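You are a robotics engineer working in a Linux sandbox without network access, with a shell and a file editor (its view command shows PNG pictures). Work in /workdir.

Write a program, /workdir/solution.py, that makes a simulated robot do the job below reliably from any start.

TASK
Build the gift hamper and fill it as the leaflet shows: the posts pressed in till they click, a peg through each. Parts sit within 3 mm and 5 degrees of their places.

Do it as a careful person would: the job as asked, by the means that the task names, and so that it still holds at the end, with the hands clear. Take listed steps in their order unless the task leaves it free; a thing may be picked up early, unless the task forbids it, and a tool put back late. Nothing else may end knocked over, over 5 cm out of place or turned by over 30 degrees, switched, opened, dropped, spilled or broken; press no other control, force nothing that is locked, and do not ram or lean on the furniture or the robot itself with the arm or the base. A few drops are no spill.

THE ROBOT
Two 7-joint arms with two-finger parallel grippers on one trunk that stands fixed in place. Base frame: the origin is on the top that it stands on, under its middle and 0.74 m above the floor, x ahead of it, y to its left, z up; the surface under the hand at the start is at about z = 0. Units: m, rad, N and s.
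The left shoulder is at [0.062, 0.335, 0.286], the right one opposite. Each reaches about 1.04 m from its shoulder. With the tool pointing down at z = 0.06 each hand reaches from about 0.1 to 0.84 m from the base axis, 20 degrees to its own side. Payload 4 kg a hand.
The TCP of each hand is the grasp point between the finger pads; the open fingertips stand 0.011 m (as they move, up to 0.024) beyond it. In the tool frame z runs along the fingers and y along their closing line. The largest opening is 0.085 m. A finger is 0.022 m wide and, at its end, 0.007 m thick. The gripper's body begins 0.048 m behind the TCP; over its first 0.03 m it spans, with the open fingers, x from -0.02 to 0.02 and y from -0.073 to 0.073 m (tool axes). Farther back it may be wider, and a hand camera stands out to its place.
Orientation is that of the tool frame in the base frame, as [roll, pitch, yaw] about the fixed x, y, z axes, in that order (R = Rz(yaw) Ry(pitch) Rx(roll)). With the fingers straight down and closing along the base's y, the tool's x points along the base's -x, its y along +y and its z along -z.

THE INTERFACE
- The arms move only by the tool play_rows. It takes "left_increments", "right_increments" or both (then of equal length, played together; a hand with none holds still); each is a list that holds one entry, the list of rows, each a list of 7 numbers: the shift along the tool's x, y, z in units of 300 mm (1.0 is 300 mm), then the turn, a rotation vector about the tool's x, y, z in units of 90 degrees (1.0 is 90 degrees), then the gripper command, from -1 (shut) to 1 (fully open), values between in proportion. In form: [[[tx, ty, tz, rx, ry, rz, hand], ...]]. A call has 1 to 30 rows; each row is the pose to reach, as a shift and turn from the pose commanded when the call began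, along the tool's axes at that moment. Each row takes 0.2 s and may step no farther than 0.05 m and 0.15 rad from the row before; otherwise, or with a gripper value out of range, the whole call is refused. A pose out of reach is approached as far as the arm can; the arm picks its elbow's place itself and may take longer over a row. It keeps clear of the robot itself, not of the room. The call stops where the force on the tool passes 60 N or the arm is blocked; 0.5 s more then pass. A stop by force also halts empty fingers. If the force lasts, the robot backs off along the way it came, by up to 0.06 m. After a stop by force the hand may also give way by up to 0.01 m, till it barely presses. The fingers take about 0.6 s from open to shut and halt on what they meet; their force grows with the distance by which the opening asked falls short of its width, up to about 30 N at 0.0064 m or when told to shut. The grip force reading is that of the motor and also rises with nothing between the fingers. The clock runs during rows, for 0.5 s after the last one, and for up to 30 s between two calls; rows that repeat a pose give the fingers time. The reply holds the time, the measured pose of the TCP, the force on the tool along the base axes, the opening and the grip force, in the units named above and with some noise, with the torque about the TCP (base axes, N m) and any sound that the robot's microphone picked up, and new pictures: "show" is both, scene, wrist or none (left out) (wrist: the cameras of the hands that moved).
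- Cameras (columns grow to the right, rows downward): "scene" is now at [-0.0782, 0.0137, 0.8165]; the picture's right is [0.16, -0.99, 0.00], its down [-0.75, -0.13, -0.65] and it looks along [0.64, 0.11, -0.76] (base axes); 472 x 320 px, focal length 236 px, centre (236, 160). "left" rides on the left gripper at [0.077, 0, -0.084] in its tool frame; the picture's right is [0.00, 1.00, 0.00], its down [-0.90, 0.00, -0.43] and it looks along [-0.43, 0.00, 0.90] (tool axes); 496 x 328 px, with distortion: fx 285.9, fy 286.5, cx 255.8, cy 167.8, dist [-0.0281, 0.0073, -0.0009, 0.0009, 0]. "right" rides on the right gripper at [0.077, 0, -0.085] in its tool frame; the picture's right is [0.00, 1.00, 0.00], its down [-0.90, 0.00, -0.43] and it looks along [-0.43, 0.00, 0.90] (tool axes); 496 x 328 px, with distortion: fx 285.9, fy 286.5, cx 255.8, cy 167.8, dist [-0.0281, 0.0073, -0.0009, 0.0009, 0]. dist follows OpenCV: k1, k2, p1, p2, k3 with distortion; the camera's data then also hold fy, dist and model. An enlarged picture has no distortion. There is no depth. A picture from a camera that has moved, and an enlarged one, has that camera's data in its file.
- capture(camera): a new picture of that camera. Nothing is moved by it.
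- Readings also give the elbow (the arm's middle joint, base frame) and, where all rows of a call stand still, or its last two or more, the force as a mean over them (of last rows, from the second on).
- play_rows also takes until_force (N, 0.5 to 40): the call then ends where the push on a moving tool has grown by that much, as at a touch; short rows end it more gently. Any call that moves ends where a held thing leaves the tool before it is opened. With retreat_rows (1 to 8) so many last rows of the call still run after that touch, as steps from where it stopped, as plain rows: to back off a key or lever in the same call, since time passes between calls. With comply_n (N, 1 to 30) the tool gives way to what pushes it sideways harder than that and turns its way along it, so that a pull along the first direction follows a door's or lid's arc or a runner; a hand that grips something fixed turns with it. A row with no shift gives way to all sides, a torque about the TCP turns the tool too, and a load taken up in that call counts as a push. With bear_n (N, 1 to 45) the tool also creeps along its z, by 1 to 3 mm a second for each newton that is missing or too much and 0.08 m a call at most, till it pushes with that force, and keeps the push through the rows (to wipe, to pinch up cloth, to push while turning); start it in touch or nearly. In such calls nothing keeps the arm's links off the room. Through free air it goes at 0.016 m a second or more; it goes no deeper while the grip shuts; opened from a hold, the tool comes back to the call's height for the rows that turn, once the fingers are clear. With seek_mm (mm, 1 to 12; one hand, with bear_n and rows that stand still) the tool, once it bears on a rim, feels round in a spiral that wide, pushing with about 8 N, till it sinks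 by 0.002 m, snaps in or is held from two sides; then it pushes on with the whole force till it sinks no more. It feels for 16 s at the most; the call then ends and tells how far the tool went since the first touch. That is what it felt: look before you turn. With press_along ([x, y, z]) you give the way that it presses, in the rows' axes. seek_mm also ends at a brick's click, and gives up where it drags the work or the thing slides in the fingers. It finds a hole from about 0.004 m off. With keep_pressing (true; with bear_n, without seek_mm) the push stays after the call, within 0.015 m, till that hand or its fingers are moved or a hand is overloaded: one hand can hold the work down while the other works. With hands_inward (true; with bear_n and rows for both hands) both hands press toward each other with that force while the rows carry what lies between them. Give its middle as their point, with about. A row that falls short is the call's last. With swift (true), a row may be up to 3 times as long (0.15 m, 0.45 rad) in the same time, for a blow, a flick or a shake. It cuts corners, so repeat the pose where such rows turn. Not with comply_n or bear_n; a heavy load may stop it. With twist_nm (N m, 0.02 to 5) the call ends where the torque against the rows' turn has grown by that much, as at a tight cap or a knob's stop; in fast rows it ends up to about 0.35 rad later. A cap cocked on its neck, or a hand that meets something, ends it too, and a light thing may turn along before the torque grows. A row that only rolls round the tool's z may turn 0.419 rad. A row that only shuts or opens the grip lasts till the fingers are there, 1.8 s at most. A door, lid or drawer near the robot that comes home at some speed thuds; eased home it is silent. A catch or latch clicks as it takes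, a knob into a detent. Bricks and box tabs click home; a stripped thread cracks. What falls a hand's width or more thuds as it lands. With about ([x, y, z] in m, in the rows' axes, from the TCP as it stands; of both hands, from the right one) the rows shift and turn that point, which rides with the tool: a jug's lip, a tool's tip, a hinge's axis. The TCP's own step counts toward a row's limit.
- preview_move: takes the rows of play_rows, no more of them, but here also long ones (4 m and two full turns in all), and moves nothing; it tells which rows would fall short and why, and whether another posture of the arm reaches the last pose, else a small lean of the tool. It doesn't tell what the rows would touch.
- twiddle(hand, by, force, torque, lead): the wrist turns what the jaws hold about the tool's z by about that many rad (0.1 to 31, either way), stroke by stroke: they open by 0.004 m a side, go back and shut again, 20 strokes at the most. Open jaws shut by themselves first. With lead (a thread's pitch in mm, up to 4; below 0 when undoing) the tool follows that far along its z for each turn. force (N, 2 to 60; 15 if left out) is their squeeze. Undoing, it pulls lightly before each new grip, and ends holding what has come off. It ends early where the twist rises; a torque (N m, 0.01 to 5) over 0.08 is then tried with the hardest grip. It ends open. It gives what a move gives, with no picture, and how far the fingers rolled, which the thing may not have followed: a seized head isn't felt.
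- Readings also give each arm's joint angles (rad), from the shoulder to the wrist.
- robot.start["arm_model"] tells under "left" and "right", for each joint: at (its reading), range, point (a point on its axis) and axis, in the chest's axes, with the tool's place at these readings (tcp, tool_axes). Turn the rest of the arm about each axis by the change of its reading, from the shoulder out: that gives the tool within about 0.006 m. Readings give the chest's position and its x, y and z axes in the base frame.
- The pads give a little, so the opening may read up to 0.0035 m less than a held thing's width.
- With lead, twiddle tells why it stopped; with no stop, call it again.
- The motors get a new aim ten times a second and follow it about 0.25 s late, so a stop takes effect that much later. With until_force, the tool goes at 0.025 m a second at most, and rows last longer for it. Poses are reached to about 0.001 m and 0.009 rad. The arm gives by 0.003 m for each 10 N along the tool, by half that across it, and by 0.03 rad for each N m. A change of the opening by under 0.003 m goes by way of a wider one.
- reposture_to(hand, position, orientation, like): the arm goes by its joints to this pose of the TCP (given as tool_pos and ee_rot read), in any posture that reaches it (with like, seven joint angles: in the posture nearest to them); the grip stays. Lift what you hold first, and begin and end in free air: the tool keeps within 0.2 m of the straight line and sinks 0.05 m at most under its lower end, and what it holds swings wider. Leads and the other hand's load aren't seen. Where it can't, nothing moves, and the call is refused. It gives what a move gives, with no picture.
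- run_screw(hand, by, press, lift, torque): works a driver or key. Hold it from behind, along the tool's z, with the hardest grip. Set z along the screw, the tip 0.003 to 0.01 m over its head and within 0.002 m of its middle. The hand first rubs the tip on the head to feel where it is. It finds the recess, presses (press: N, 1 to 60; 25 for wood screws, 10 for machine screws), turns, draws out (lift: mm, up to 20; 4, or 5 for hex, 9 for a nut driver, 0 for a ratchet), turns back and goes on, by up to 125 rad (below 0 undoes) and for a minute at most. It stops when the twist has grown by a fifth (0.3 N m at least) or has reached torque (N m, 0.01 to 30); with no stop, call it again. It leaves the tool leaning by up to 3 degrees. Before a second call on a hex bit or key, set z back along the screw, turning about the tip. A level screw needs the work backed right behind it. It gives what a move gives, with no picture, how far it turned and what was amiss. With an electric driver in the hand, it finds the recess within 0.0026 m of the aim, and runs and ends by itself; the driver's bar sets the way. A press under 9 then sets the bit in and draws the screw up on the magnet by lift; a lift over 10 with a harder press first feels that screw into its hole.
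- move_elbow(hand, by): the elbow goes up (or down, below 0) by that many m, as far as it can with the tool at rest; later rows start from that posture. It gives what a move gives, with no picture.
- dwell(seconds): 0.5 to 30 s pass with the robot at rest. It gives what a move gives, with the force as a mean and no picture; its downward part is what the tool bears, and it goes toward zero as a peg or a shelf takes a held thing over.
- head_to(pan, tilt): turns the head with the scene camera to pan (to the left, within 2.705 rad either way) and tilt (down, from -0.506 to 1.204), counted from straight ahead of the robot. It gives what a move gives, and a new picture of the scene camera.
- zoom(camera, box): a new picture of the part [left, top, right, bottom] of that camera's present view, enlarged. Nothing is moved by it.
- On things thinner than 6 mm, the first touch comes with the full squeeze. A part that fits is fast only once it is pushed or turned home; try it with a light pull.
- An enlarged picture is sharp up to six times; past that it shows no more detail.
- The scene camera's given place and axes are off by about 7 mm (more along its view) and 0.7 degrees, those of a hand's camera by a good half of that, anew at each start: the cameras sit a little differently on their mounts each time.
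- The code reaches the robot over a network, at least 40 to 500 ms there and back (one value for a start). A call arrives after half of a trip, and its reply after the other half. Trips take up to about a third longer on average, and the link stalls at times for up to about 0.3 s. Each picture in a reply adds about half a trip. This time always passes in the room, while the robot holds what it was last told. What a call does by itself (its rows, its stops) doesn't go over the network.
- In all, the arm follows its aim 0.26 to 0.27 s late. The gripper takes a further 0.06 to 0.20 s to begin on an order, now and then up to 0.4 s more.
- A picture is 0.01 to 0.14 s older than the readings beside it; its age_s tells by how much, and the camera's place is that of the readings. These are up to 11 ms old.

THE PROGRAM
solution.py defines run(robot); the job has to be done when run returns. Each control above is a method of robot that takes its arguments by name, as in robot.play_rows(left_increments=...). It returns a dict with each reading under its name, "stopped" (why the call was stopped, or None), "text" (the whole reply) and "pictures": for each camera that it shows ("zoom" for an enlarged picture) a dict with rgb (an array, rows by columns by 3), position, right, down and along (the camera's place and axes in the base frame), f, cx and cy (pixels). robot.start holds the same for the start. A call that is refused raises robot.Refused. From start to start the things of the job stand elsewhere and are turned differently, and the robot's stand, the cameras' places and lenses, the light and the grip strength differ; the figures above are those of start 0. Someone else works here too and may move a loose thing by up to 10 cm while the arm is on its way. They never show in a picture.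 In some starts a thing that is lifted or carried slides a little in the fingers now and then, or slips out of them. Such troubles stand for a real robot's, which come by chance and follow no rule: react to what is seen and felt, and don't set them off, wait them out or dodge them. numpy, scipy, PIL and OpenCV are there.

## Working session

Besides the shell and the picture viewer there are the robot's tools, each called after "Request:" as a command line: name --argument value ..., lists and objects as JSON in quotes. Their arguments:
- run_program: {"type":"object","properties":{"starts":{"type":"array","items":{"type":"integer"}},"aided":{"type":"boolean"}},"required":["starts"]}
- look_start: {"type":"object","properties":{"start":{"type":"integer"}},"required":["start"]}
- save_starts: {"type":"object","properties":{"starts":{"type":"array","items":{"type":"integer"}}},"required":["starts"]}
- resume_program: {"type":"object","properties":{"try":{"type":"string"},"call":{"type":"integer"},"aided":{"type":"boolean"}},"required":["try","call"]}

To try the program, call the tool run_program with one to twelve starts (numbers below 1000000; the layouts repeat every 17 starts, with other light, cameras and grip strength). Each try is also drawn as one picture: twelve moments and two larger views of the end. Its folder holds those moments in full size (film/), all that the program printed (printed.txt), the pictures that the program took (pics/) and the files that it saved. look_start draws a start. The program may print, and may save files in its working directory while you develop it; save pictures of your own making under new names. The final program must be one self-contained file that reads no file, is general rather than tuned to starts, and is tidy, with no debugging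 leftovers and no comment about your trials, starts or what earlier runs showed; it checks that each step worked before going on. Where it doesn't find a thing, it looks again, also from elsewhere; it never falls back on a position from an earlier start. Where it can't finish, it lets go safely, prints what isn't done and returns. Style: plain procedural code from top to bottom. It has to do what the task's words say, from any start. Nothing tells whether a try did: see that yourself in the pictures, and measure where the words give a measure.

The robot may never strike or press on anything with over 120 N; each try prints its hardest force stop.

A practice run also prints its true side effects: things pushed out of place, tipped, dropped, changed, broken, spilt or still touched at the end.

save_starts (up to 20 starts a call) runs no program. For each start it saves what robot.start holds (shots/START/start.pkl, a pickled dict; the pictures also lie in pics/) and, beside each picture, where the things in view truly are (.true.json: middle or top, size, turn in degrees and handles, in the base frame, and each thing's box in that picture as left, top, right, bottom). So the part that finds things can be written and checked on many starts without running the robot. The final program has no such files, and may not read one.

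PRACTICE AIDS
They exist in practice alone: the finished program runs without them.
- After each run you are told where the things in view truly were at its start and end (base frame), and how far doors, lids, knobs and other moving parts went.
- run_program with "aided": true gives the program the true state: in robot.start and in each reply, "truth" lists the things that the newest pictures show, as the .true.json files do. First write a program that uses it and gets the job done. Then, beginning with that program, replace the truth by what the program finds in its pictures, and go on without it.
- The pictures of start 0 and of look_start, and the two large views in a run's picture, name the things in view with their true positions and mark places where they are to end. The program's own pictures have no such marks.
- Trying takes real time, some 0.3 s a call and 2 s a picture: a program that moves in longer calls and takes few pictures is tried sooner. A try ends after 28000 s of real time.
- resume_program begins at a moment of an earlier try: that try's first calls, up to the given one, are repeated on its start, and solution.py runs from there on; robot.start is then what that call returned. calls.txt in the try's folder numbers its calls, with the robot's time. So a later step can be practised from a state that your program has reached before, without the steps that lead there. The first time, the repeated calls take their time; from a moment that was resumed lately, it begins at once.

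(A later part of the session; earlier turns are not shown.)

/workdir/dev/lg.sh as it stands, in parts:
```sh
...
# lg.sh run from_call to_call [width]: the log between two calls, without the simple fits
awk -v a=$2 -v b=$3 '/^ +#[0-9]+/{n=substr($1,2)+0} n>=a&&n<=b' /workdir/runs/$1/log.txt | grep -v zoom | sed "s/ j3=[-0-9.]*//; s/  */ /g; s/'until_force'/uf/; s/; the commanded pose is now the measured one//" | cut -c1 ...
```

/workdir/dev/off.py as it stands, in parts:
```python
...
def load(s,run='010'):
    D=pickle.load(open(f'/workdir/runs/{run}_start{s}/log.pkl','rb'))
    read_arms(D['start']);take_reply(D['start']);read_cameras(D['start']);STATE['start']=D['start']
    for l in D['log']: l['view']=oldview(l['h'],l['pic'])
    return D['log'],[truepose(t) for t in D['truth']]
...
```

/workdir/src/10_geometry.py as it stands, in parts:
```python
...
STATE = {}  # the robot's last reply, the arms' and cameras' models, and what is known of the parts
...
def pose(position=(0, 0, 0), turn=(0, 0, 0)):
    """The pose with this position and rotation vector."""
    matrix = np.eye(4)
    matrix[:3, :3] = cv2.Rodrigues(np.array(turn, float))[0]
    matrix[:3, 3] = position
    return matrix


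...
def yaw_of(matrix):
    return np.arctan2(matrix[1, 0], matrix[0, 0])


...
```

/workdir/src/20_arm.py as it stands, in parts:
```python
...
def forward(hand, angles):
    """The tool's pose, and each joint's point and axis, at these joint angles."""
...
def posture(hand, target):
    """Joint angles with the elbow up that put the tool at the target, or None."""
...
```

```bash
cd /workdir; grep -n "blocked" runs/017_start4/log.txt | head -1 | cut -c1-60; awk '/^STEP 15 /{c++} c==1' runs/017_start4/log.txt | grep -vE "zoom|fit\[" | sed "s/  */ /g; s/'until_force'/uf/" | cut -c1-150 | head -24; export OMP_NUM_THREADS=1 OPENBLAS_NUM_THREADS=1; cat > /tmp/q.py <<'E'
exec(open('/workdir/dev/off.py').read())
D=pickle.load(open('/workdir/runs/017_start4/log.pkl','rb'));STATE.update(D['state'])
C=D['calls'];i=[n for n,c in enumerate(C) if c[2]['stopped'] and 'blocked' in c[2]['stopped']][0]
print([ (p['pose'][:3,3].round(3),round(yaw_of(p['pose']),2)) for p in STATE['parts'] if p['kind']=='stand'])
for c in C[i-3:i+2]:
    r=c[2];print(r['left_tool_pos'],r['left_ee_rot'],r['left_joint angles'],r['left_elbow'])
    t=pose(r['left_tool_pos'],Rotation.from_euler('xyz',r['left_ee_rot']).as_rotvec());a=posture('left',t);print('   model',None if a is None else (a.round(2),forward('left',a)[1][3].round(3)))
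E
python3 /tmp/q.py; ls runs/017_start4/film
```

```text
1108:   #531 t=900 l n=2  [ 570.8 -240.    59.4] F [0.2, -0.
STEP 15 post call 502 cpu 83
 > choose post
 > take post left cost=1.5 open=46 grasp=[31.06 -0. 26.72] [ -0. -2641.6 -0. ]
 #503 t=852 l n=1 [575.5 129.9 256.6] F [-0.3, -0.1, 1.1] T [0.02, 0.02, 0.0] o=46.5/0 j3=-0.58
 #504 t=859 l n=28 [629.9 -72.1 143.5] F [-0.6, -0.6, 0.0] T [-0.01, -0.01, 0.0] o=46.5/0 j3=-0.75
 #505 t=860 l n=3 [629.6 -71.8 86.7] F [-0.2, -0.5, -0.3] T [0.02, 0.0, -0.01] o=46.5/0 j3=-0.74
 #507 t=862 l n=4 [631.3 -71.7 44.4] F [-0.2, -0.6, 0.0] T [-0.01, -0.04, 0.01] o=46.5/0 j3=-0.72
 #509 t=863 l n=2 [630.7 -71.6 43.6] F [0.0, -0.1, 0.1] T [0.0, -0.01, -0.02] o=46.5/0 j3=-0.72
 #510 t=864 l n=2 [629.5 -71.7 42.4] F [1.3, 0.2, 0.3] T [0.02, -0.03, 0.0] o=46.5/0 j3=-0.72
 #511 t=865 l n=2 [629. -71.4 43.5] F [-0.6, 0.2, 0.8] T [-0.04, -0.05, -0.01] o=46.5/0 j3=-0.71
 lined up [ 0.1 -0.23 -0.23] [-1.8 -6. -6.9]
 #512 t=867 l n=6 {uf: 5} [629.5 -71.6 26.2] F [0.8, 0.6, -0.3] T [-0.02, 0.02, 0.01] o=46.5/0 j3=-0.70
 #513 t=868 l n=1 [629.7 -71.7 26.6] F [0.5, -0.3, 1.0] T [-0.04, -0.01, -0.03] o=33.8/22 j3=-0.70
 #514 t=870 l n=7 [628.6 -71.3 87.4] F [-0.1, 1.1, -0.8] T [0.03, -0.03, 0.01] o=33.8/22 j3=-0.73
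 LOAD moved 0.6mm 3mrad [-0.35 -0. 0.46] [-0. 2.7 -1.4]
 > set_down
 #516 t=874 l n=11 [ 571.4 -268.8 62.7] F [0.2, -0.6, -1.0] T [-0.01, 0.01, -0.01] o=33.8/22 j3=-0.62
 LOAD moved 0.1mm 0mrad [ 0.07 0. -0.1 ] [ 0. -0.4 0.1]
 #518 t=875 l n=3 [ 570.8 -270.6 37.7] F [-0.5, -0.2, -1.4] T [0.02, 0.03, 0.01] o=33.8/22 j3=-0.65
 lined up [ 1.59 -0.84 0.43] [4.4 0.3 4. ]
 #519 t=878 l n=9 {uf: 3} [ 570.1 -270.4 26.8] F [-0.6, -0.5, 1.1] T [0.04, -0.01, 0.0] o=33.8/22 j3=-0.64
 > let_go
 #520 t=878 l n=1 [ 570.4 -269.7 26.4] F [0.1, 0.1, 0.2] T [-0.04, 0.02, 0.02] o=38.0/0 j3=-0.64
 #521 t=880 l n=5 [ 569.8 -271. 85.9] F [-0.4, -0.2, 0.3] T [0.0, -0.04, 0.0] o=38.0/0 j3=-0.65
[(array([0.118, 0.344, 0.   ]), np.float64(0.0)), (array([ 0.367, -0.155,  0.   ]), np.float64(2.99))]
[0.5555, -0.2314, 0.1233] [2.9, -1.037, -1.38] [0.077, 1.332, -1.051, 1.241, -0.037, 0.456, 1.262] [0.47, 0.3074, 0.3871]
   model (array([ 0.51,  1.06,  0.  ,  1.27, -1.43,  0.93,  2.02]), array([0.383, 0.155, 0.491]))
[0.571, -0.2384, 0.0827] [-3.136, -1.049, -1.569] [0.089, 1.401, -1.049, 1.26, 0.026, 0.312, 1.354] [0.4724, 0.3012, 0.3618]
   model (array([ 0.53,  1.12,  0.  ,  1.28, -1.56,  0.84,  2.26]), array([0.389, 0.143, 0.469]))
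[0.5717, -0.2386, 0.0429] [-3.112, -1.049, -1.599] [0.091, 1.487, -1.061, 1.23, 0.059, 0.3, 1.412] [0.4777, 0.3002, 0.3281]
   model (array([ 0.53,  1.2 ,  0.  ,  1.26, -1.6 ,  0.84,  2.34]), array([0.401, 0.136, 0.44 ]))
[0.5708, -0.24, 0.0594] [-3.082, -1.051, -1.627] [0.089, 1.454, -1.061, 1.25, 0.059, 0.29, 1.398] [0.4753, 0.3018, 0.3358]
   model (array([ 0.53,  1.16,  0.  ,  1.27, -1.6 ,  0.84,  2.34]), array([0.395, 0.138, 0.452]))
[0.5826, 0.4912, 0.3062] [3.028, -0.304, -0.288] [-0.778, 0.52, -0.538, 1.293, -0.01, 1.204, 0.634] [0.2033, 0.4789, 0.6506]
   model (array([-0.46,  0.46,  0.  ,  1.31, -0.31,  1.24,  0.85]), array([0.226, 0.419, 0.663]))
00_0s.png
01_76s.png
02_98s.png
03_144s.png
04_203s.png
05_286s.png
06_359s.png
07_497s.png
08_688s.png
09_898s.png
10_999s.png
11_1112s.png
```

```bash
cd /workdir && for s in 8 10 13 15; do grep -B4 -m2 "SEATED .* bar" runs/017_start$s/log.txt | tail -5 | sed 's/  */ /g' | cut -c1-120; done; awk '/^STEP 8 /{c++} c==1' runs/017_start12/log.txt | grep -vE "zoom" | sed "s/ j3=[-0-9.]*//; s/  */ /g; s/'until_force'/uf/" | cut -c1-140 | awk '/> enter/{f=1} f' | grep -vE "fit.*(hamper|tray)|n=2 \[" | tail -28; grep -E "STEP 1 |SEATED long|press_down" runs/017_start10/log.txt | head -9 | sed 's/  */ /g'
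```

```text
 fit[202] hamper v[332] su=0.76 col=1.00 d=[0.17 0.33 0.21] [-2. 0.2 -1.5] at [531.1 120.4 0.2]
 fit[203] red bar v[332] su=0.61 col=0.84 d=[-0.07 -0.23 -0.18] [-0. 0.4 0.1] at [531.2 69.9 74. ]
 fit[204] red bar v[332] su=0.96 col=0.83 d=[ 2.07 -0.43 -5.36] [ 1.2 -19.9 10.3] at [529.1 70.1 68.9]
 fit[205] red bar v[332] su=0.82 col=0.70 d=[-2.97 -0.66 6.3 ] [ 3.6 -50.7 0.9] at [534.6 69.7 98.3]
 SEATED red bar miss=27.2 [-3.5 0.01 24.05] [ 1.8 -51.7 -0.4]
 fit[232] hamper v[410] su=0.78 col=1.00 d=[0.42 0.23 0.18] [-4.2 2. -1.6] at [553.9 121.5 0.2]
 fit[233] red bar v[410] su=0.53 col=0.83 d=[ 0.53 0.34 -0.14] [-0. 0.4 -0.3] at [553.1 70.6 74.1]
 fit[234] red bar v[410] su=0.52 col=0.83 d=[ 0.51 0.21 -2.96] [ 1.1 -33.3 8.1] at [553.1 70.8 71.3]
 fit[235] red bar v[410] su=0.94 col=0.70 d=[-3.01 -0.22 6.22] [ -4.9 -45.2 -2.6] at [556.8 70.8 98.6]
 SEATED red bar miss=26.7 [-3.32 0.26 24.32] [ -0.5 -40.1 1.4]
 fit[211] hamper v[418] su=0.71 col=1.00 d=[ 0.13 0.27 -0.11] [-2.7 1.4 0.1] at [535.6 123.4 -0.1]
 fit[212] red bar v[418] su=0.64 col=0.88 d=[-1.82 -0.11 0.01] [ 0. -0.6 -0.7] at [541.3 73.2 74. ]
 fit[213] red bar v[418] su=0.72 col=0.87 d=[-1.56 -1.44 1.14] [ 7.5 47.4 3.1] at [541. 74.5 75.1]
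 fit[214] red bar v[418] su=0.94 col=0.72 d=[-3.97 -0.66 5.46] [ 2. -42.1 3.3] at [543.2 72.9 98. ]
 SEATED red bar miss=26.8 [-3.74 0.33 24. ] [ -2.1 -44.6 -0.8]
 fit[253] hamper v[443] su=0.75 col=1.00 d=[ 0.1 0.1 -0.01] [-0. -0.5 0.7] at [572.5 130.3 -0. ]
 fit[254] green bar v[443] su=0.61 col=0.69 d=[-2.1 -0.2 -0.11] [-0. -0. -3.8] at [574.6 130.4 73.9]
 fit[255] green bar v[443] su=0.82 col=0.69 d=[ 0.62 0.22 -4.12] [-0.8 -3.5 -0.2] at [571.8 130.1 69.9]
 fit[256] green bar v[443] su=0.75 col=0.59 d=[3.82 0.5 6.48] [ 0.9 13.9 5.4] at [569.6 130.3 91.4]
 SEATED green bar miss=18.3 [ 2.8 0.19 17.38] [ 0.3 12. 2.5]
 #282 t=498 l n=16 {uf: 3.5} [573.2 89.6 135.8] F [-0.1, -0.1, -0.3] T [0.0, 0.02, 0.02] o=3.9/19 stopped in row 5 (left hand): UF
 > let_go
 #283 t=500 l n=1 [573.1 89.4 135.8] F [-0.7, -0.5, -0.1] T [0.01, -0.01, 0.04] o=8.1/0
 #284 t=501 l n=5 [572.8 89. 195. ] F [0.3, 0.6, -0.3] T [-0.02, -0.01, -0.02] o=8.1/0
 > press_down plain divider plain divider
 > press_on
 #285 t=502 l n=1 [573. 89.1 195. ] F [0.4, 0.2, -0.2] T [-0.04, 0.02, 0.0] o=0.2/17
 #286 t=504 l n=4 [572.6 90.4 179.9] F [0.5, 0.2, -0.8] T [0.0, -0.02, -0.01] o=0.2/18
 #287 t=505 l n=3 [571.7 90.1 157. ] F [1.2, -0.2, 1.1] T [0.01, 0.05, -0.02] o=0.2/18
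 lined up [-0.52 -0.26 -0.14] [-0.6 -3. 0.5]
 #288 t=510 l n=29 {uf: 10} [571.7 89.2 141. ] F [-0.1, -0.6, 0.7] T [-0.01, 0.02, 0.0] o=0.2/13 stopped in row 20 (left hand): UF
 #289 t=511 l n=4 [572. 90.2 178.9] F [1.4, 0.1, -0.4] T [0.0, 0.01, -0.03] o=0.2/18
 > overview
 #290 t=516 l n=18 [597.1 141.7 209.1] F [-0.3, -0.5, -0.3] T [0.0, 0.0, 0.0] o=0.2/18
 #291 t=517 l n=1 [597.1 141.7 209. ] F [-0.2, 0.9, 0.0] T [-0.01, 0.0, -0.01] o=85.3/0
 fit[159] plain divider v[292] su=0.31 col=0.94 d=[0. 2.98 0.08] [-0.1 0. -0.1] at [573.4 86.4 73.9]
 fit[160] plain divider v[292] su=0.27 col=0.94 d=[0.21 3.18 4.65] [ -7. 24.5 -14.6] at [573.2 86.2 78.5]
 fit[161] plain divider v[292] su=0.37 col=0.93 d=[ 0.16 -0.54 -0.48] [ 7.3 78.5 -48.9] at [572.3 90.4 91.6]
 > recover
 missing before ['plain divider']
 > survey
 #293 t=522 l n=19 [500.3 598.7 340.2] F [-0.2, -0.2, -0.6] T [-0.02, -0.01, -0.03] o=85.3/0
 #294 t=527 r n=19 [579.4 0. 340.4] F [0.1, -0.5, 0.3] T [0.0, -0.03, -0.02] o=85.2/0
 #296 t=530 r n=12 [ 582. -276.1 339.4] F [-0.5, 0.0, 0.1] T [-0.02, 0.04, 0.02] o=85.2/0
 #298 t=533 r n=9 [ 501.5 -449.9 339.5] F [0.9, -0.4, -0.2] T [-0.01, -0.02, 0.03] o=85.2/0
 #299 t=535 l n=7 [579.4 521.4 339.6] F [-0.4, 0.0, 0.3] T [-0.01, 0.0, 0.0] o=85.3/0
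 #301 t=538 l n=11 [578.3 260.2 339.6] F [-0.7, 0.0, 0.2] T [0.0, 0.02, -0.01] o=85.3/0
 missing after ['plain divider']
STEP 1 long divider call 41 cpu 37
 > press_down long divider long divider
 SEATED long divider miss=47.5 [ 0.22 1.28 40.98] [-22.2 -84. -27.4]
 > press_down long divider long divider
 SEATED long divider miss=47.6 [ 0.98 1.36 40.11] [ 10.9 -97.4 -29.9]
 > press_down long divider long divider
 SEATED long divider miss=46.2 [ 0.24 1.55 39.8 ] [ 25.1 -83.2 -43.8]
 > press_down long divider long divider
 SEATED long divider miss=44.7 [ 0.53 0.95 38.11] [ 12.4 -85.7 -46. ]
```

```bash
cd /workdir; ls; wc -l src/*.py dev/*.py; ls runs | tail -30
```

```text
__pycache__
acc.pkl
dev
mk.sh
mont.py
pics
runs
shots
solution.py
src
start0
tr.py
    81 src/10_geometry.py
   129 src/20_arm.py
   150 src/30_shapes.py
   269 src/40_vision.py
    84 src/50_finding.py
    99 src/55_detect.py
   112 src/60_clear.py
   140 src/65_plan.py
    38 src/68_steps.py
   196 src/70_sight.py
   240 src/80_handle.py
   128 src/90_main.py
    96 dev/base.py
    32 dev/collect.py
    43 dev/dims.py
    23 dev/e1.py
    13 dev/ins.py
    19 dev/loads.py
    11 dev/names.py
    24 dev/off.py
    20 dev/ortho.py
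    25 dev/prep.py
    15 dev/show.py
    19 dev/t1.py
     9 dev/t10.py
    37 dev/t11.py
    16 dev/t12.py
    22 dev/t2.py
    25 dev/t3.py
    32 dev/t4.py
    18 dev/t5.py
     4 dev/t6.py
    18 dev/t7.py
    10 dev/t8.py
    22 dev/t9.py
    90 dev/tail.py
     1 dev/x1.py
     7 dev/x2.py
  2317 total
011_start0
012_start0
012_start1
012_start2
013_start3
013_start5
013_start6
014_start3
014_start5
014_start6
015_start10
015_start12
015_start14
015_start15
015_start4
015_start7
015_start8
015_start9
016_start12
016_start16
016_start4
016_start9
017_start10
017_start11
017_start12
017_start13
017_start14
017_start15
017_start4
017_start8
```

```bash
cd /workdir; cat src/10_geometry.py src/20_arm.py src/30_shapes.py
```

```text
"""Builds the gift hamper of the leaflet and fills it.

Every part is found in the wrist cameras' pictures by fitting the edges of its shape, is gripped,
measured again in the hand, set into its place by sight and feel, and checked there.
Poses are 4 x 4 matrices in the base frame, in metres; the parts' drawings are in millimetres.
"""
import itertools

import cv2
import numpy as np
from scipy.optimize import linear_sum_assignment
from scipy.spatial.transform import Rotation

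MM = 0.001
HANDS = ("left", "right")
UP = np.array([0.0, 0.0, 1.0])
STATE = {}  # the robot's last reply, the arms' and cameras' models, and what is known of the parts


class Setback(Exception):
    """A step did not work; it may be tried again."""


# ---------------------------------------------------------------- poses

def pose(position=(0, 0, 0), turn=(0, 0, 0)):
    """The pose with this position and rotation vector."""
    matrix = np.eye(4)
    matrix[:3, :3] = cv2.Rodrigues(np.array(turn, float))[0]
    matrix[:3, 3] = position
    return matrix


def flat(x, y, z=0.0, yaw=0.0):
    return pose((x, y, z), (0, 0, yaw))


def inverse(matrix):
    return np.linalg.inv(matrix)


def apply(matrix, points):
    return np.asarray(points) @ matrix[:3, :3].T + matrix[:3, 3]


def turn_of(matrix):
    return Rotation.from_matrix(matrix[:3, :3]).as_rotvec()


def yaw_of(matrix):
    return np.arctan2(matrix[1, 0], matrix[0, 0])


def moved(matrix, shift):
    """The same pose, shifted along the base's axes."""
    return pose(shift) @ matrix


def raised(matrix, height):
    return moved(matrix, height * UP)


def apart(first, second):
    """The distance and the angle between two poses."""
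    return norm(first[:3, 3] - second[:3, 3]), norm(turn_of(inverse(first) @ second))


def between(start, end, part):
    """The pose this part of the way from the start to the end."""
    return moved(start @ pose(turn=part * turn_of(inverse(start) @ end)), part * (end - start)[:3, 3])


def norm(vector, axis=None):
    return np.linalg.norm(vector, axis=axis)


def pointing_down(position, yaw=0.0, lean=0.0):
    """A tool pose with the camera on the side that yaw points to; lean swings the fingers that way."""
    return flat(*position, yaw) @ pose(turn=(0, -lean, 0)) @ np.diag([1.0, -1.0, -1.0, 1.0])


# ---------------------------------------------------------------- the arms' kinematics

WRIST = 0.3095  # from the wrist's bending joint to the TCP
REACH = 0.728  # from the shoulder to that joint, with the elbow still a little bent


def read_arms(start):
    chest = np.array(start["chest position"])
    for hand in HANDS:
        model = start["arm_model"][hand]
        axes = np.array(model["axis"])
        tcp = pose(chest + model["tcp"], Rotation.from_matrix(np.transpose(model["tool_axes"])).as_rotvec())
        STATE[hand] = {"at": np.array(model["at"]), "range": np.array(model["range"]), "tcp": tcp,
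                       "points": chest + model["point"], "axes": axes / norm(axes, 1)[:, None],
                       "asked": 0.0853, "held": None, "mount": np.eye(4)}


def forward(hand, angles):
    """The tool's pose, and each joint's point and axis, at these joint angles."""
    arm = STATE[hand]
    turn, shift, points, axes = np.eye(3), np.zeros(3), [], []
    for point, axis, change in zip(arm["points"], arm["axes"], angles - arm["at"]):
        points.append(turn @ point + shift)
        axes.append(turn @ axis)
        turn = turn @ cv2.Rodrigues(axis * change)[0]
        shift = points[-1] - turn @ point
    whole = np.eye(4)
    whole[:3, :3], whole[:3, 3] = turn, shift
    return whole @ arm["tcp"], np.array(points), np.array(axes)


def stretch(hand, target):
    """How far the wrist is from the shoulder when the tool is at the target."""
    return norm(apply(target, (0, 0, -WRIST)) - STATE[hand]["points"][1])


def posture(hand, target):
    """Joint angles with the elbow up that put the tool at the target, or None."""
    if not 0.3 < stretch(hand, target) < REACH:
        return None
    arm = STATE[hand]
    wrist = apply(target, (0, 0, -WRIST)) - arm["points"][1]
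    angles = np.array([np.arctan2(wrist[1], wrist[0]) * arm["axes"][0][2], 0.7, 0.0, 1.3, 0.0, 1.1, 0.0])
    now, _, axes = forward(hand, angles)
    angles[6] = turn_of(target @ inverse(now)) @ axes[6]
    for _ in range(40):
        now, points, axes = forward(hand, angles)
        error = np.r_[target[:3, 3] - now[:3, 3], 0.3 * turn_of(target @ inverse(now))]
        if norm(error) < 0.5 * MM:
            angles[6] = (angles[6] + np.pi) % (2 * np.pi) - np.pi
            inside = np.minimum(angles - arm["range"][:, 0], arm["range"][:, 1] - angles)
            return angles if inside.min() > 0.12 and abs(angles[6]) < 2.75 and angles[5] > 0.15 else None
        jacobian = np.vstack([np.cross(axes, now[:3, 3] - points).T, 0.3 * axes.T])
        jacobian[:, 2] = 0
        step = jacobian.T @ np.linalg.solve(jacobian @ jacobian.T + 2e-5 * np.eye(6), error)
        angles = angles + step * min(1.0, 0.4 / np.abs(step).max())
    return None


# ---------------------------------------------------------------- moving

FULL_OPENING = 0.0853


def reading(hand, name):
    return np.array(STATE["reply"][hand + "_" + name])


def take_reply(reply):
    STATE["reply"] = reply
    STATE["clicked"] = STATE.get("clicked") or any(sound in str(reply.get("heard")) for sound in ("snap", "click"))
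    for hand in HANDS:
        turn = Rotation.from_euler("xyz", reading(hand, "ee_rot")).as_rotvec()
        STATE[hand]["tool"] = pose(reading(hand, "tool_pos"), turn)
    return reply


def tool(hand):
    return STATE[hand]["tool"]


def tip_length(opening):
    """How far the fingertips stand beyond the TCP."""
    return np.interp(opening, (0.0, 0.012, 0.0211, 0.032, 0.0425, 0.053, 0.0642, 0.075, 0.0853),
                     (23.9, 24.2, 24.1, 23.3, 22.1, 20.3, 18.0, 14.8, 10.8)) * MM


def play(robot, hand, poses, **options):
    """Plays these tool poses as rows; returns the last reply."""
    back = inverse(tool(hand))
    grip = 2 * STATE[hand]["asked"] / FULL_OPENING - 1
    rows = [[*map(float, (back @ p)[:3, 3] / 0.3), *map(float, turn_of(back @ p) / (np.pi / 2)), float(grip)]
            for p in poses]
    reply = take_reply(robot.play_rows(**{hand + "_increments": [rows]}, **options))
    part = STATE[hand]["held"]
    if part and (reading(hand, "opening") < 0.0015 or "left the tool" in str(reply["stopped"])):
        part["pose"], part["last seen"], STATE[hand]["held"] = None, tool(hand) @ STATE[hand]["in hand"], None
        set_opening(robot, hand, STATE[hand]["width"])
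        raise Setback(f"the {part['kind']} slipped out of the fingers")
    return reply


def line(start, end, step=0.03):
    """The rows of a straight move."""
    count = int(np.max(np.divide(apart(start, end), (step, 0.13)))) + 1
    return [between(start, end, part) for part in np.arange(1, count + 1) / count]


def follow(robot, hand, rows):
    """Plays any number of rows through free air."""
    for first in range(0, len(rows), 28):
        ahead = rows[first:first + 28]
        reply = play(robot, hand, (line(tool(hand), ahead[0], 0.045) + ahead[1:])[:30])
        if reply["stopped"]:
            raise Setback("a move was stopped: " + reply["stopped"])


def repose(robot, hand, target):
    """Takes the arm to the target by its joints, into the posture with the elbow up."""
    take_reply(robot.reposture_to(hand=hand, position=target[:3, 3].tolist(), like=posture(hand, target).tolist(),
                                  orientation=Rotation.from_matrix(target[:3, :3]).as_euler("xyz").tolist()))


def set_opening(robot, hand, opening):
    if opening != STATE[hand]["asked"]:
        STATE[hand]["asked"] = opening
        play(robot, hand, [tool(hand)])


# ---------------------------------------------------------------- the parts' shapes

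ROUNDING = 0.15  # the edges are eased, so that they show a little inside the drawing


def block(length, width, bottom, top, x=0.0, y=0.0):
    return [(x - length / 2, y - width / 2, bottom), (x + length / 2, y + width / 2, top)]


def corners(low, high):
    return np.array(list(itertools.product(*zip(low, high))))


def carve(blocks, cuts):
    """The boxes that fill the blocks less the cuts, and their outer edges as (from, to, outward)."""
    blocks, cuts = np.array(blocks, float).reshape(-1, 2, 3), np.array(cuts, float).reshape(-1, 2, 3)
    planes = [np.unique(np.r_[blocks[..., a].ravel(), cuts[..., a].ravel()]) for a in range(3)]
    middles = np.stack(np.meshgrid(*[(p[1:] + p[:-1]) / 2 for p in planes], indexing="ij"), -1)[..., None, :]
    full = [((middles > b[:, 0]) & (middles < b[:, 1])).all(-1).any(-1) for b in (blocks, cuts)]
    full = full[0] & ~full[1]
    edges = []
    for a, b, c in ((0, 1, 2), (1, 2, 0), (2, 0, 1)):
        cells = np.pad(full.transpose(a, b, c), 1)
        for j, k in itertools.product(range(len(planes[b])), range(len(planes[c]))):
            round_edge = cells[:, j:j + 2, k:k + 2].reshape(-1, 4)
            corner = np.where(round_edge.sum(1) == 1, round_edge.argmax(1), -1)
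            for which, run_of in itertools.groupby(range(len(corner)), corner.__getitem__):
                if which >= 0:
                    run_of, edge = list(run_of), np.zeros((3, 3))
                    edge[:2, a] = planes[a][run_of[0] - 1], planes[a][run_of[-1]]
                    edge[:, b] = planes[b][j], planes[b][j], 1 - 2 * (which // 2)
                    edge[:, c] = planes[c][k], planes[c][k], 1 - 2 * (which % 2)
                    edges.append(edge)
    boxes = []
    for cell in np.argwhere(full):
        if full[tuple(cell)]:
            end = cell + 1
            for a in range(3):
                while end[a] < full.shape[a] and full[tuple(map(slice, cell, end + np.eye(3, dtype=int)[a]))].all():
                    end[a] += 1
            full[tuple(map(slice, cell, end))] = False
            boxes.append([[planes[a][i[a]] for a in range(3)] for i in (cell, end)])
    return boxes, edges


def outline(corners, height):
    """The edges of a level polygon round the part's middle."""
    corners = np.c_[corners, np.full(len(corners), height)]
    return [np.array([a, b, np.r_[(a + b)[:2] / norm((a + b)[:2]), 1]])
            for a, b in zip(corners, np.roll(corners, -1, 0))]


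def ring(radius, height):
    angles = np.linspace(0, 2 * np.pi, 48, endpoint=False)
    return outline(radius * np.c_[np.cos(angles), np.sin(angles)], height)


def disc(radius, bottom, top):
    """Boxes that nearly fill a cylinder."""
    return [block(2 * radius * np.cos(a), 2 * radius * np.sin(a), bottom, top) for a in (0.3, 0.62, 0.95, 1.27)]


def shape(colour, blocks=(), cuts=(), fill=(), lines=(), face=None, spacing=2.0):
    """A part as it lies on the table: points along its edges, and boxes that fill it."""
    boxes, edges = carve(blocks, cuts) if blocks else ([], [])
    points, tangents, outward = [], [], []
    for a, b, out in edges + list(lines):
        count = max(1, int((norm(b - a) - 1) / spacing))
        for part in (np.arange(count) + 1) / (count + 1):
            points.append(a + part * (b - a) - ROUNDING * out)
            tangents.append((b - a) / norm(b - a))
            outward.append(out)
    boxes = np.array(list(boxes) + list(fill)) * MM
    inside = np.random.default_rng(0).uniform(boxes[:, 0].min(0), boxes[:, 1].max(0), (4000, 1, 3))
    inside = inside[((inside > boxes[:, 0]) & (inside < boxes[:, 1])).all(2).any(1), 0]
    return {"colour": colour, "skin": inside[:150], "points": np.array(points) * MM, "tangents": np.array(tangents),
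            "outward": np.array(outward), "boxes": boxes,
            "corners": corners(boxes[:, 0].min(0), boxes[:, 1].max(0)),
            "face": boxes[:, 1, 2].max() if face is None else face * MM}


def tray(height, grooves):
    return shape("bamboo", [block(160, 124, 5, height), block(147, 111, 0, 5)],
                 [block(148, 112, 9, height)] + [block(a, b, 9, height, x) for a, b, x in grooves], spacing=3)


def tea_bar(colour):
    return shape(colour, [block(104, 43, 0, 24)])


def jar(colour):
    model = shape(colour, fill=disc(23.6, 3.5, 27) + disc(19.6, 0, 41.7), face=42,
                  lines=ring(20, 42) + ring(20.1, 33) + ring(24, 3.5))
    return {**model, "skin": model["skin"] * (0.75, 0.75, 0) + 0.042 * UP}


def peg():
    """A square bar with tapered tips."""
    half, tip = 4.65, 2.8
    eighth = (((0, half, half), (19.6, half, half), (0, 1, 1)), ((19.6, half, half), (25, tip, tip), (0.3, 1, 1)),
              ((25, 0, tip), (25, tip, tip), (1, 0, 1)), ((25, tip, 0), (25, tip, tip), (1, 1, 0)))
    return shape("bamboo", fill=[block(39, 9, 0, 9), block(50, 5.4, 1.8, 7.2)], spacing=0.7,
                 lines=[np.multiply(edge, signs) + np.outer((4.5, 4.5, 0), UP)
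                        for edge in eighth for signs in itertools.product((-1, 1), repeat=3)])


def finger_pads():
    """The sharp edges of the open fingers' pads, in the tool's frame."""
    lines = (((10.8, 49.5, -25), (10.8, 49.5, 5)), ((10.8, 44.37, -25), (10.8, 44.37, 5)),
             ((10.8, 44.7, -26.2), (10.8, 49.2, -26.2)), ((-11.2, 42.85, -20), (-11.2, 42.85, 6)),
             ((-7, 42.85, 11.3), (7, 42.85, 11.3)))
    return shape("charcoal", fill=[block(20, 20, -90, -80)], spacing=1,
                 lines=[np.array([a, b, (0, 0, 0)]) * (1, side, 1) for a, b in lines for side in (-1, 1)])


def leaflet_stand():
    """A board that leans back from its foot, on a base plate."""
    foot, top, back = ([(x, y, z) for y in (-213, 213)] for x, z in ((0, 3), (150, 262), (195, 3)))
    lines = [foot, top, back, *zip(foot, top), *zip(foot, back)]
    steps = [[(0.57 * z - 10, -225, z), (160, 225, z + 38)] for z in range(0, 266, 38)]
    return shape("white", fill=steps + [block(215, 450, 0, 4, 97)], spacing=8,
                 lines=[np.array([a, b, (0, 0, 0)]) for a, b in lines])


POST_X = 88  # the mortises, from the plinth's middle
POST_TOP = np.array([93, 0, 6]) * MM
SLOTS = (-39, -13, 13, 39)  # the rack's slots, from its middle
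SHAPES = {
    "pads": finger_pads(),
    "stand": leaflet_stand(),
    "rack": shape("charcoal", [block(140, 104, 0, 14)], [block(140, 5, 5, 14, 0, y) for y in SLOTS], spacing=4),
    "plinth": shape("rosewood", [block(210, 140, 0, 16)],
                    [block(148.4, 112.4, 11, 16)] + [block(12.6, 22.6, 4, 16, x) for x in (-POST_X, POST_X)],
                    spacing=3),
    "deep tray": tray(59, [(154, 5, 0), (5, 118, 0)]),
    "shallow tray": tray(41, [(5, 118, -25.3), (5, 118, 25.3)]),
    "long divider": shape("rosewood", [block(153, 4, 0, 30)], [block(5, 4, 15, 30)]),
    "short divider": shape("rosewood", [block(117, 4, 0, 30)], [block(5, 4, 0, 15)]),
    "plain divider": shape("bamboo", [block(117, 4, 0, 25)]),
    "dark jar": jar("red"),
    "pale jar": jar("yellow"),
    "red bar": tea_bar("red"),
    "green bar": tea_bar("green"),
    "blue bar": tea_bar("blue"),
    "lid": shape("bamboo", [block(160, 124, 5, 11.5), block(147, 111, 0, 5)], fill=disc(9, 11.5, 28.5), face=11.5,
                 spacing=3),
    "post": shape("rosewood", [block(186, 22, 0, 12), block(140, 34, 0, 12, -11)], [block(10.4, 10, 0, 12, 78.2)]),
    "rail": shape("rosewood", [block(220, 34, 0, 14)], [block(13.2, 23.2, 0, 14, x) for x in (-POST_X, POST_X)]),
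    "peg": peg(),
}
```

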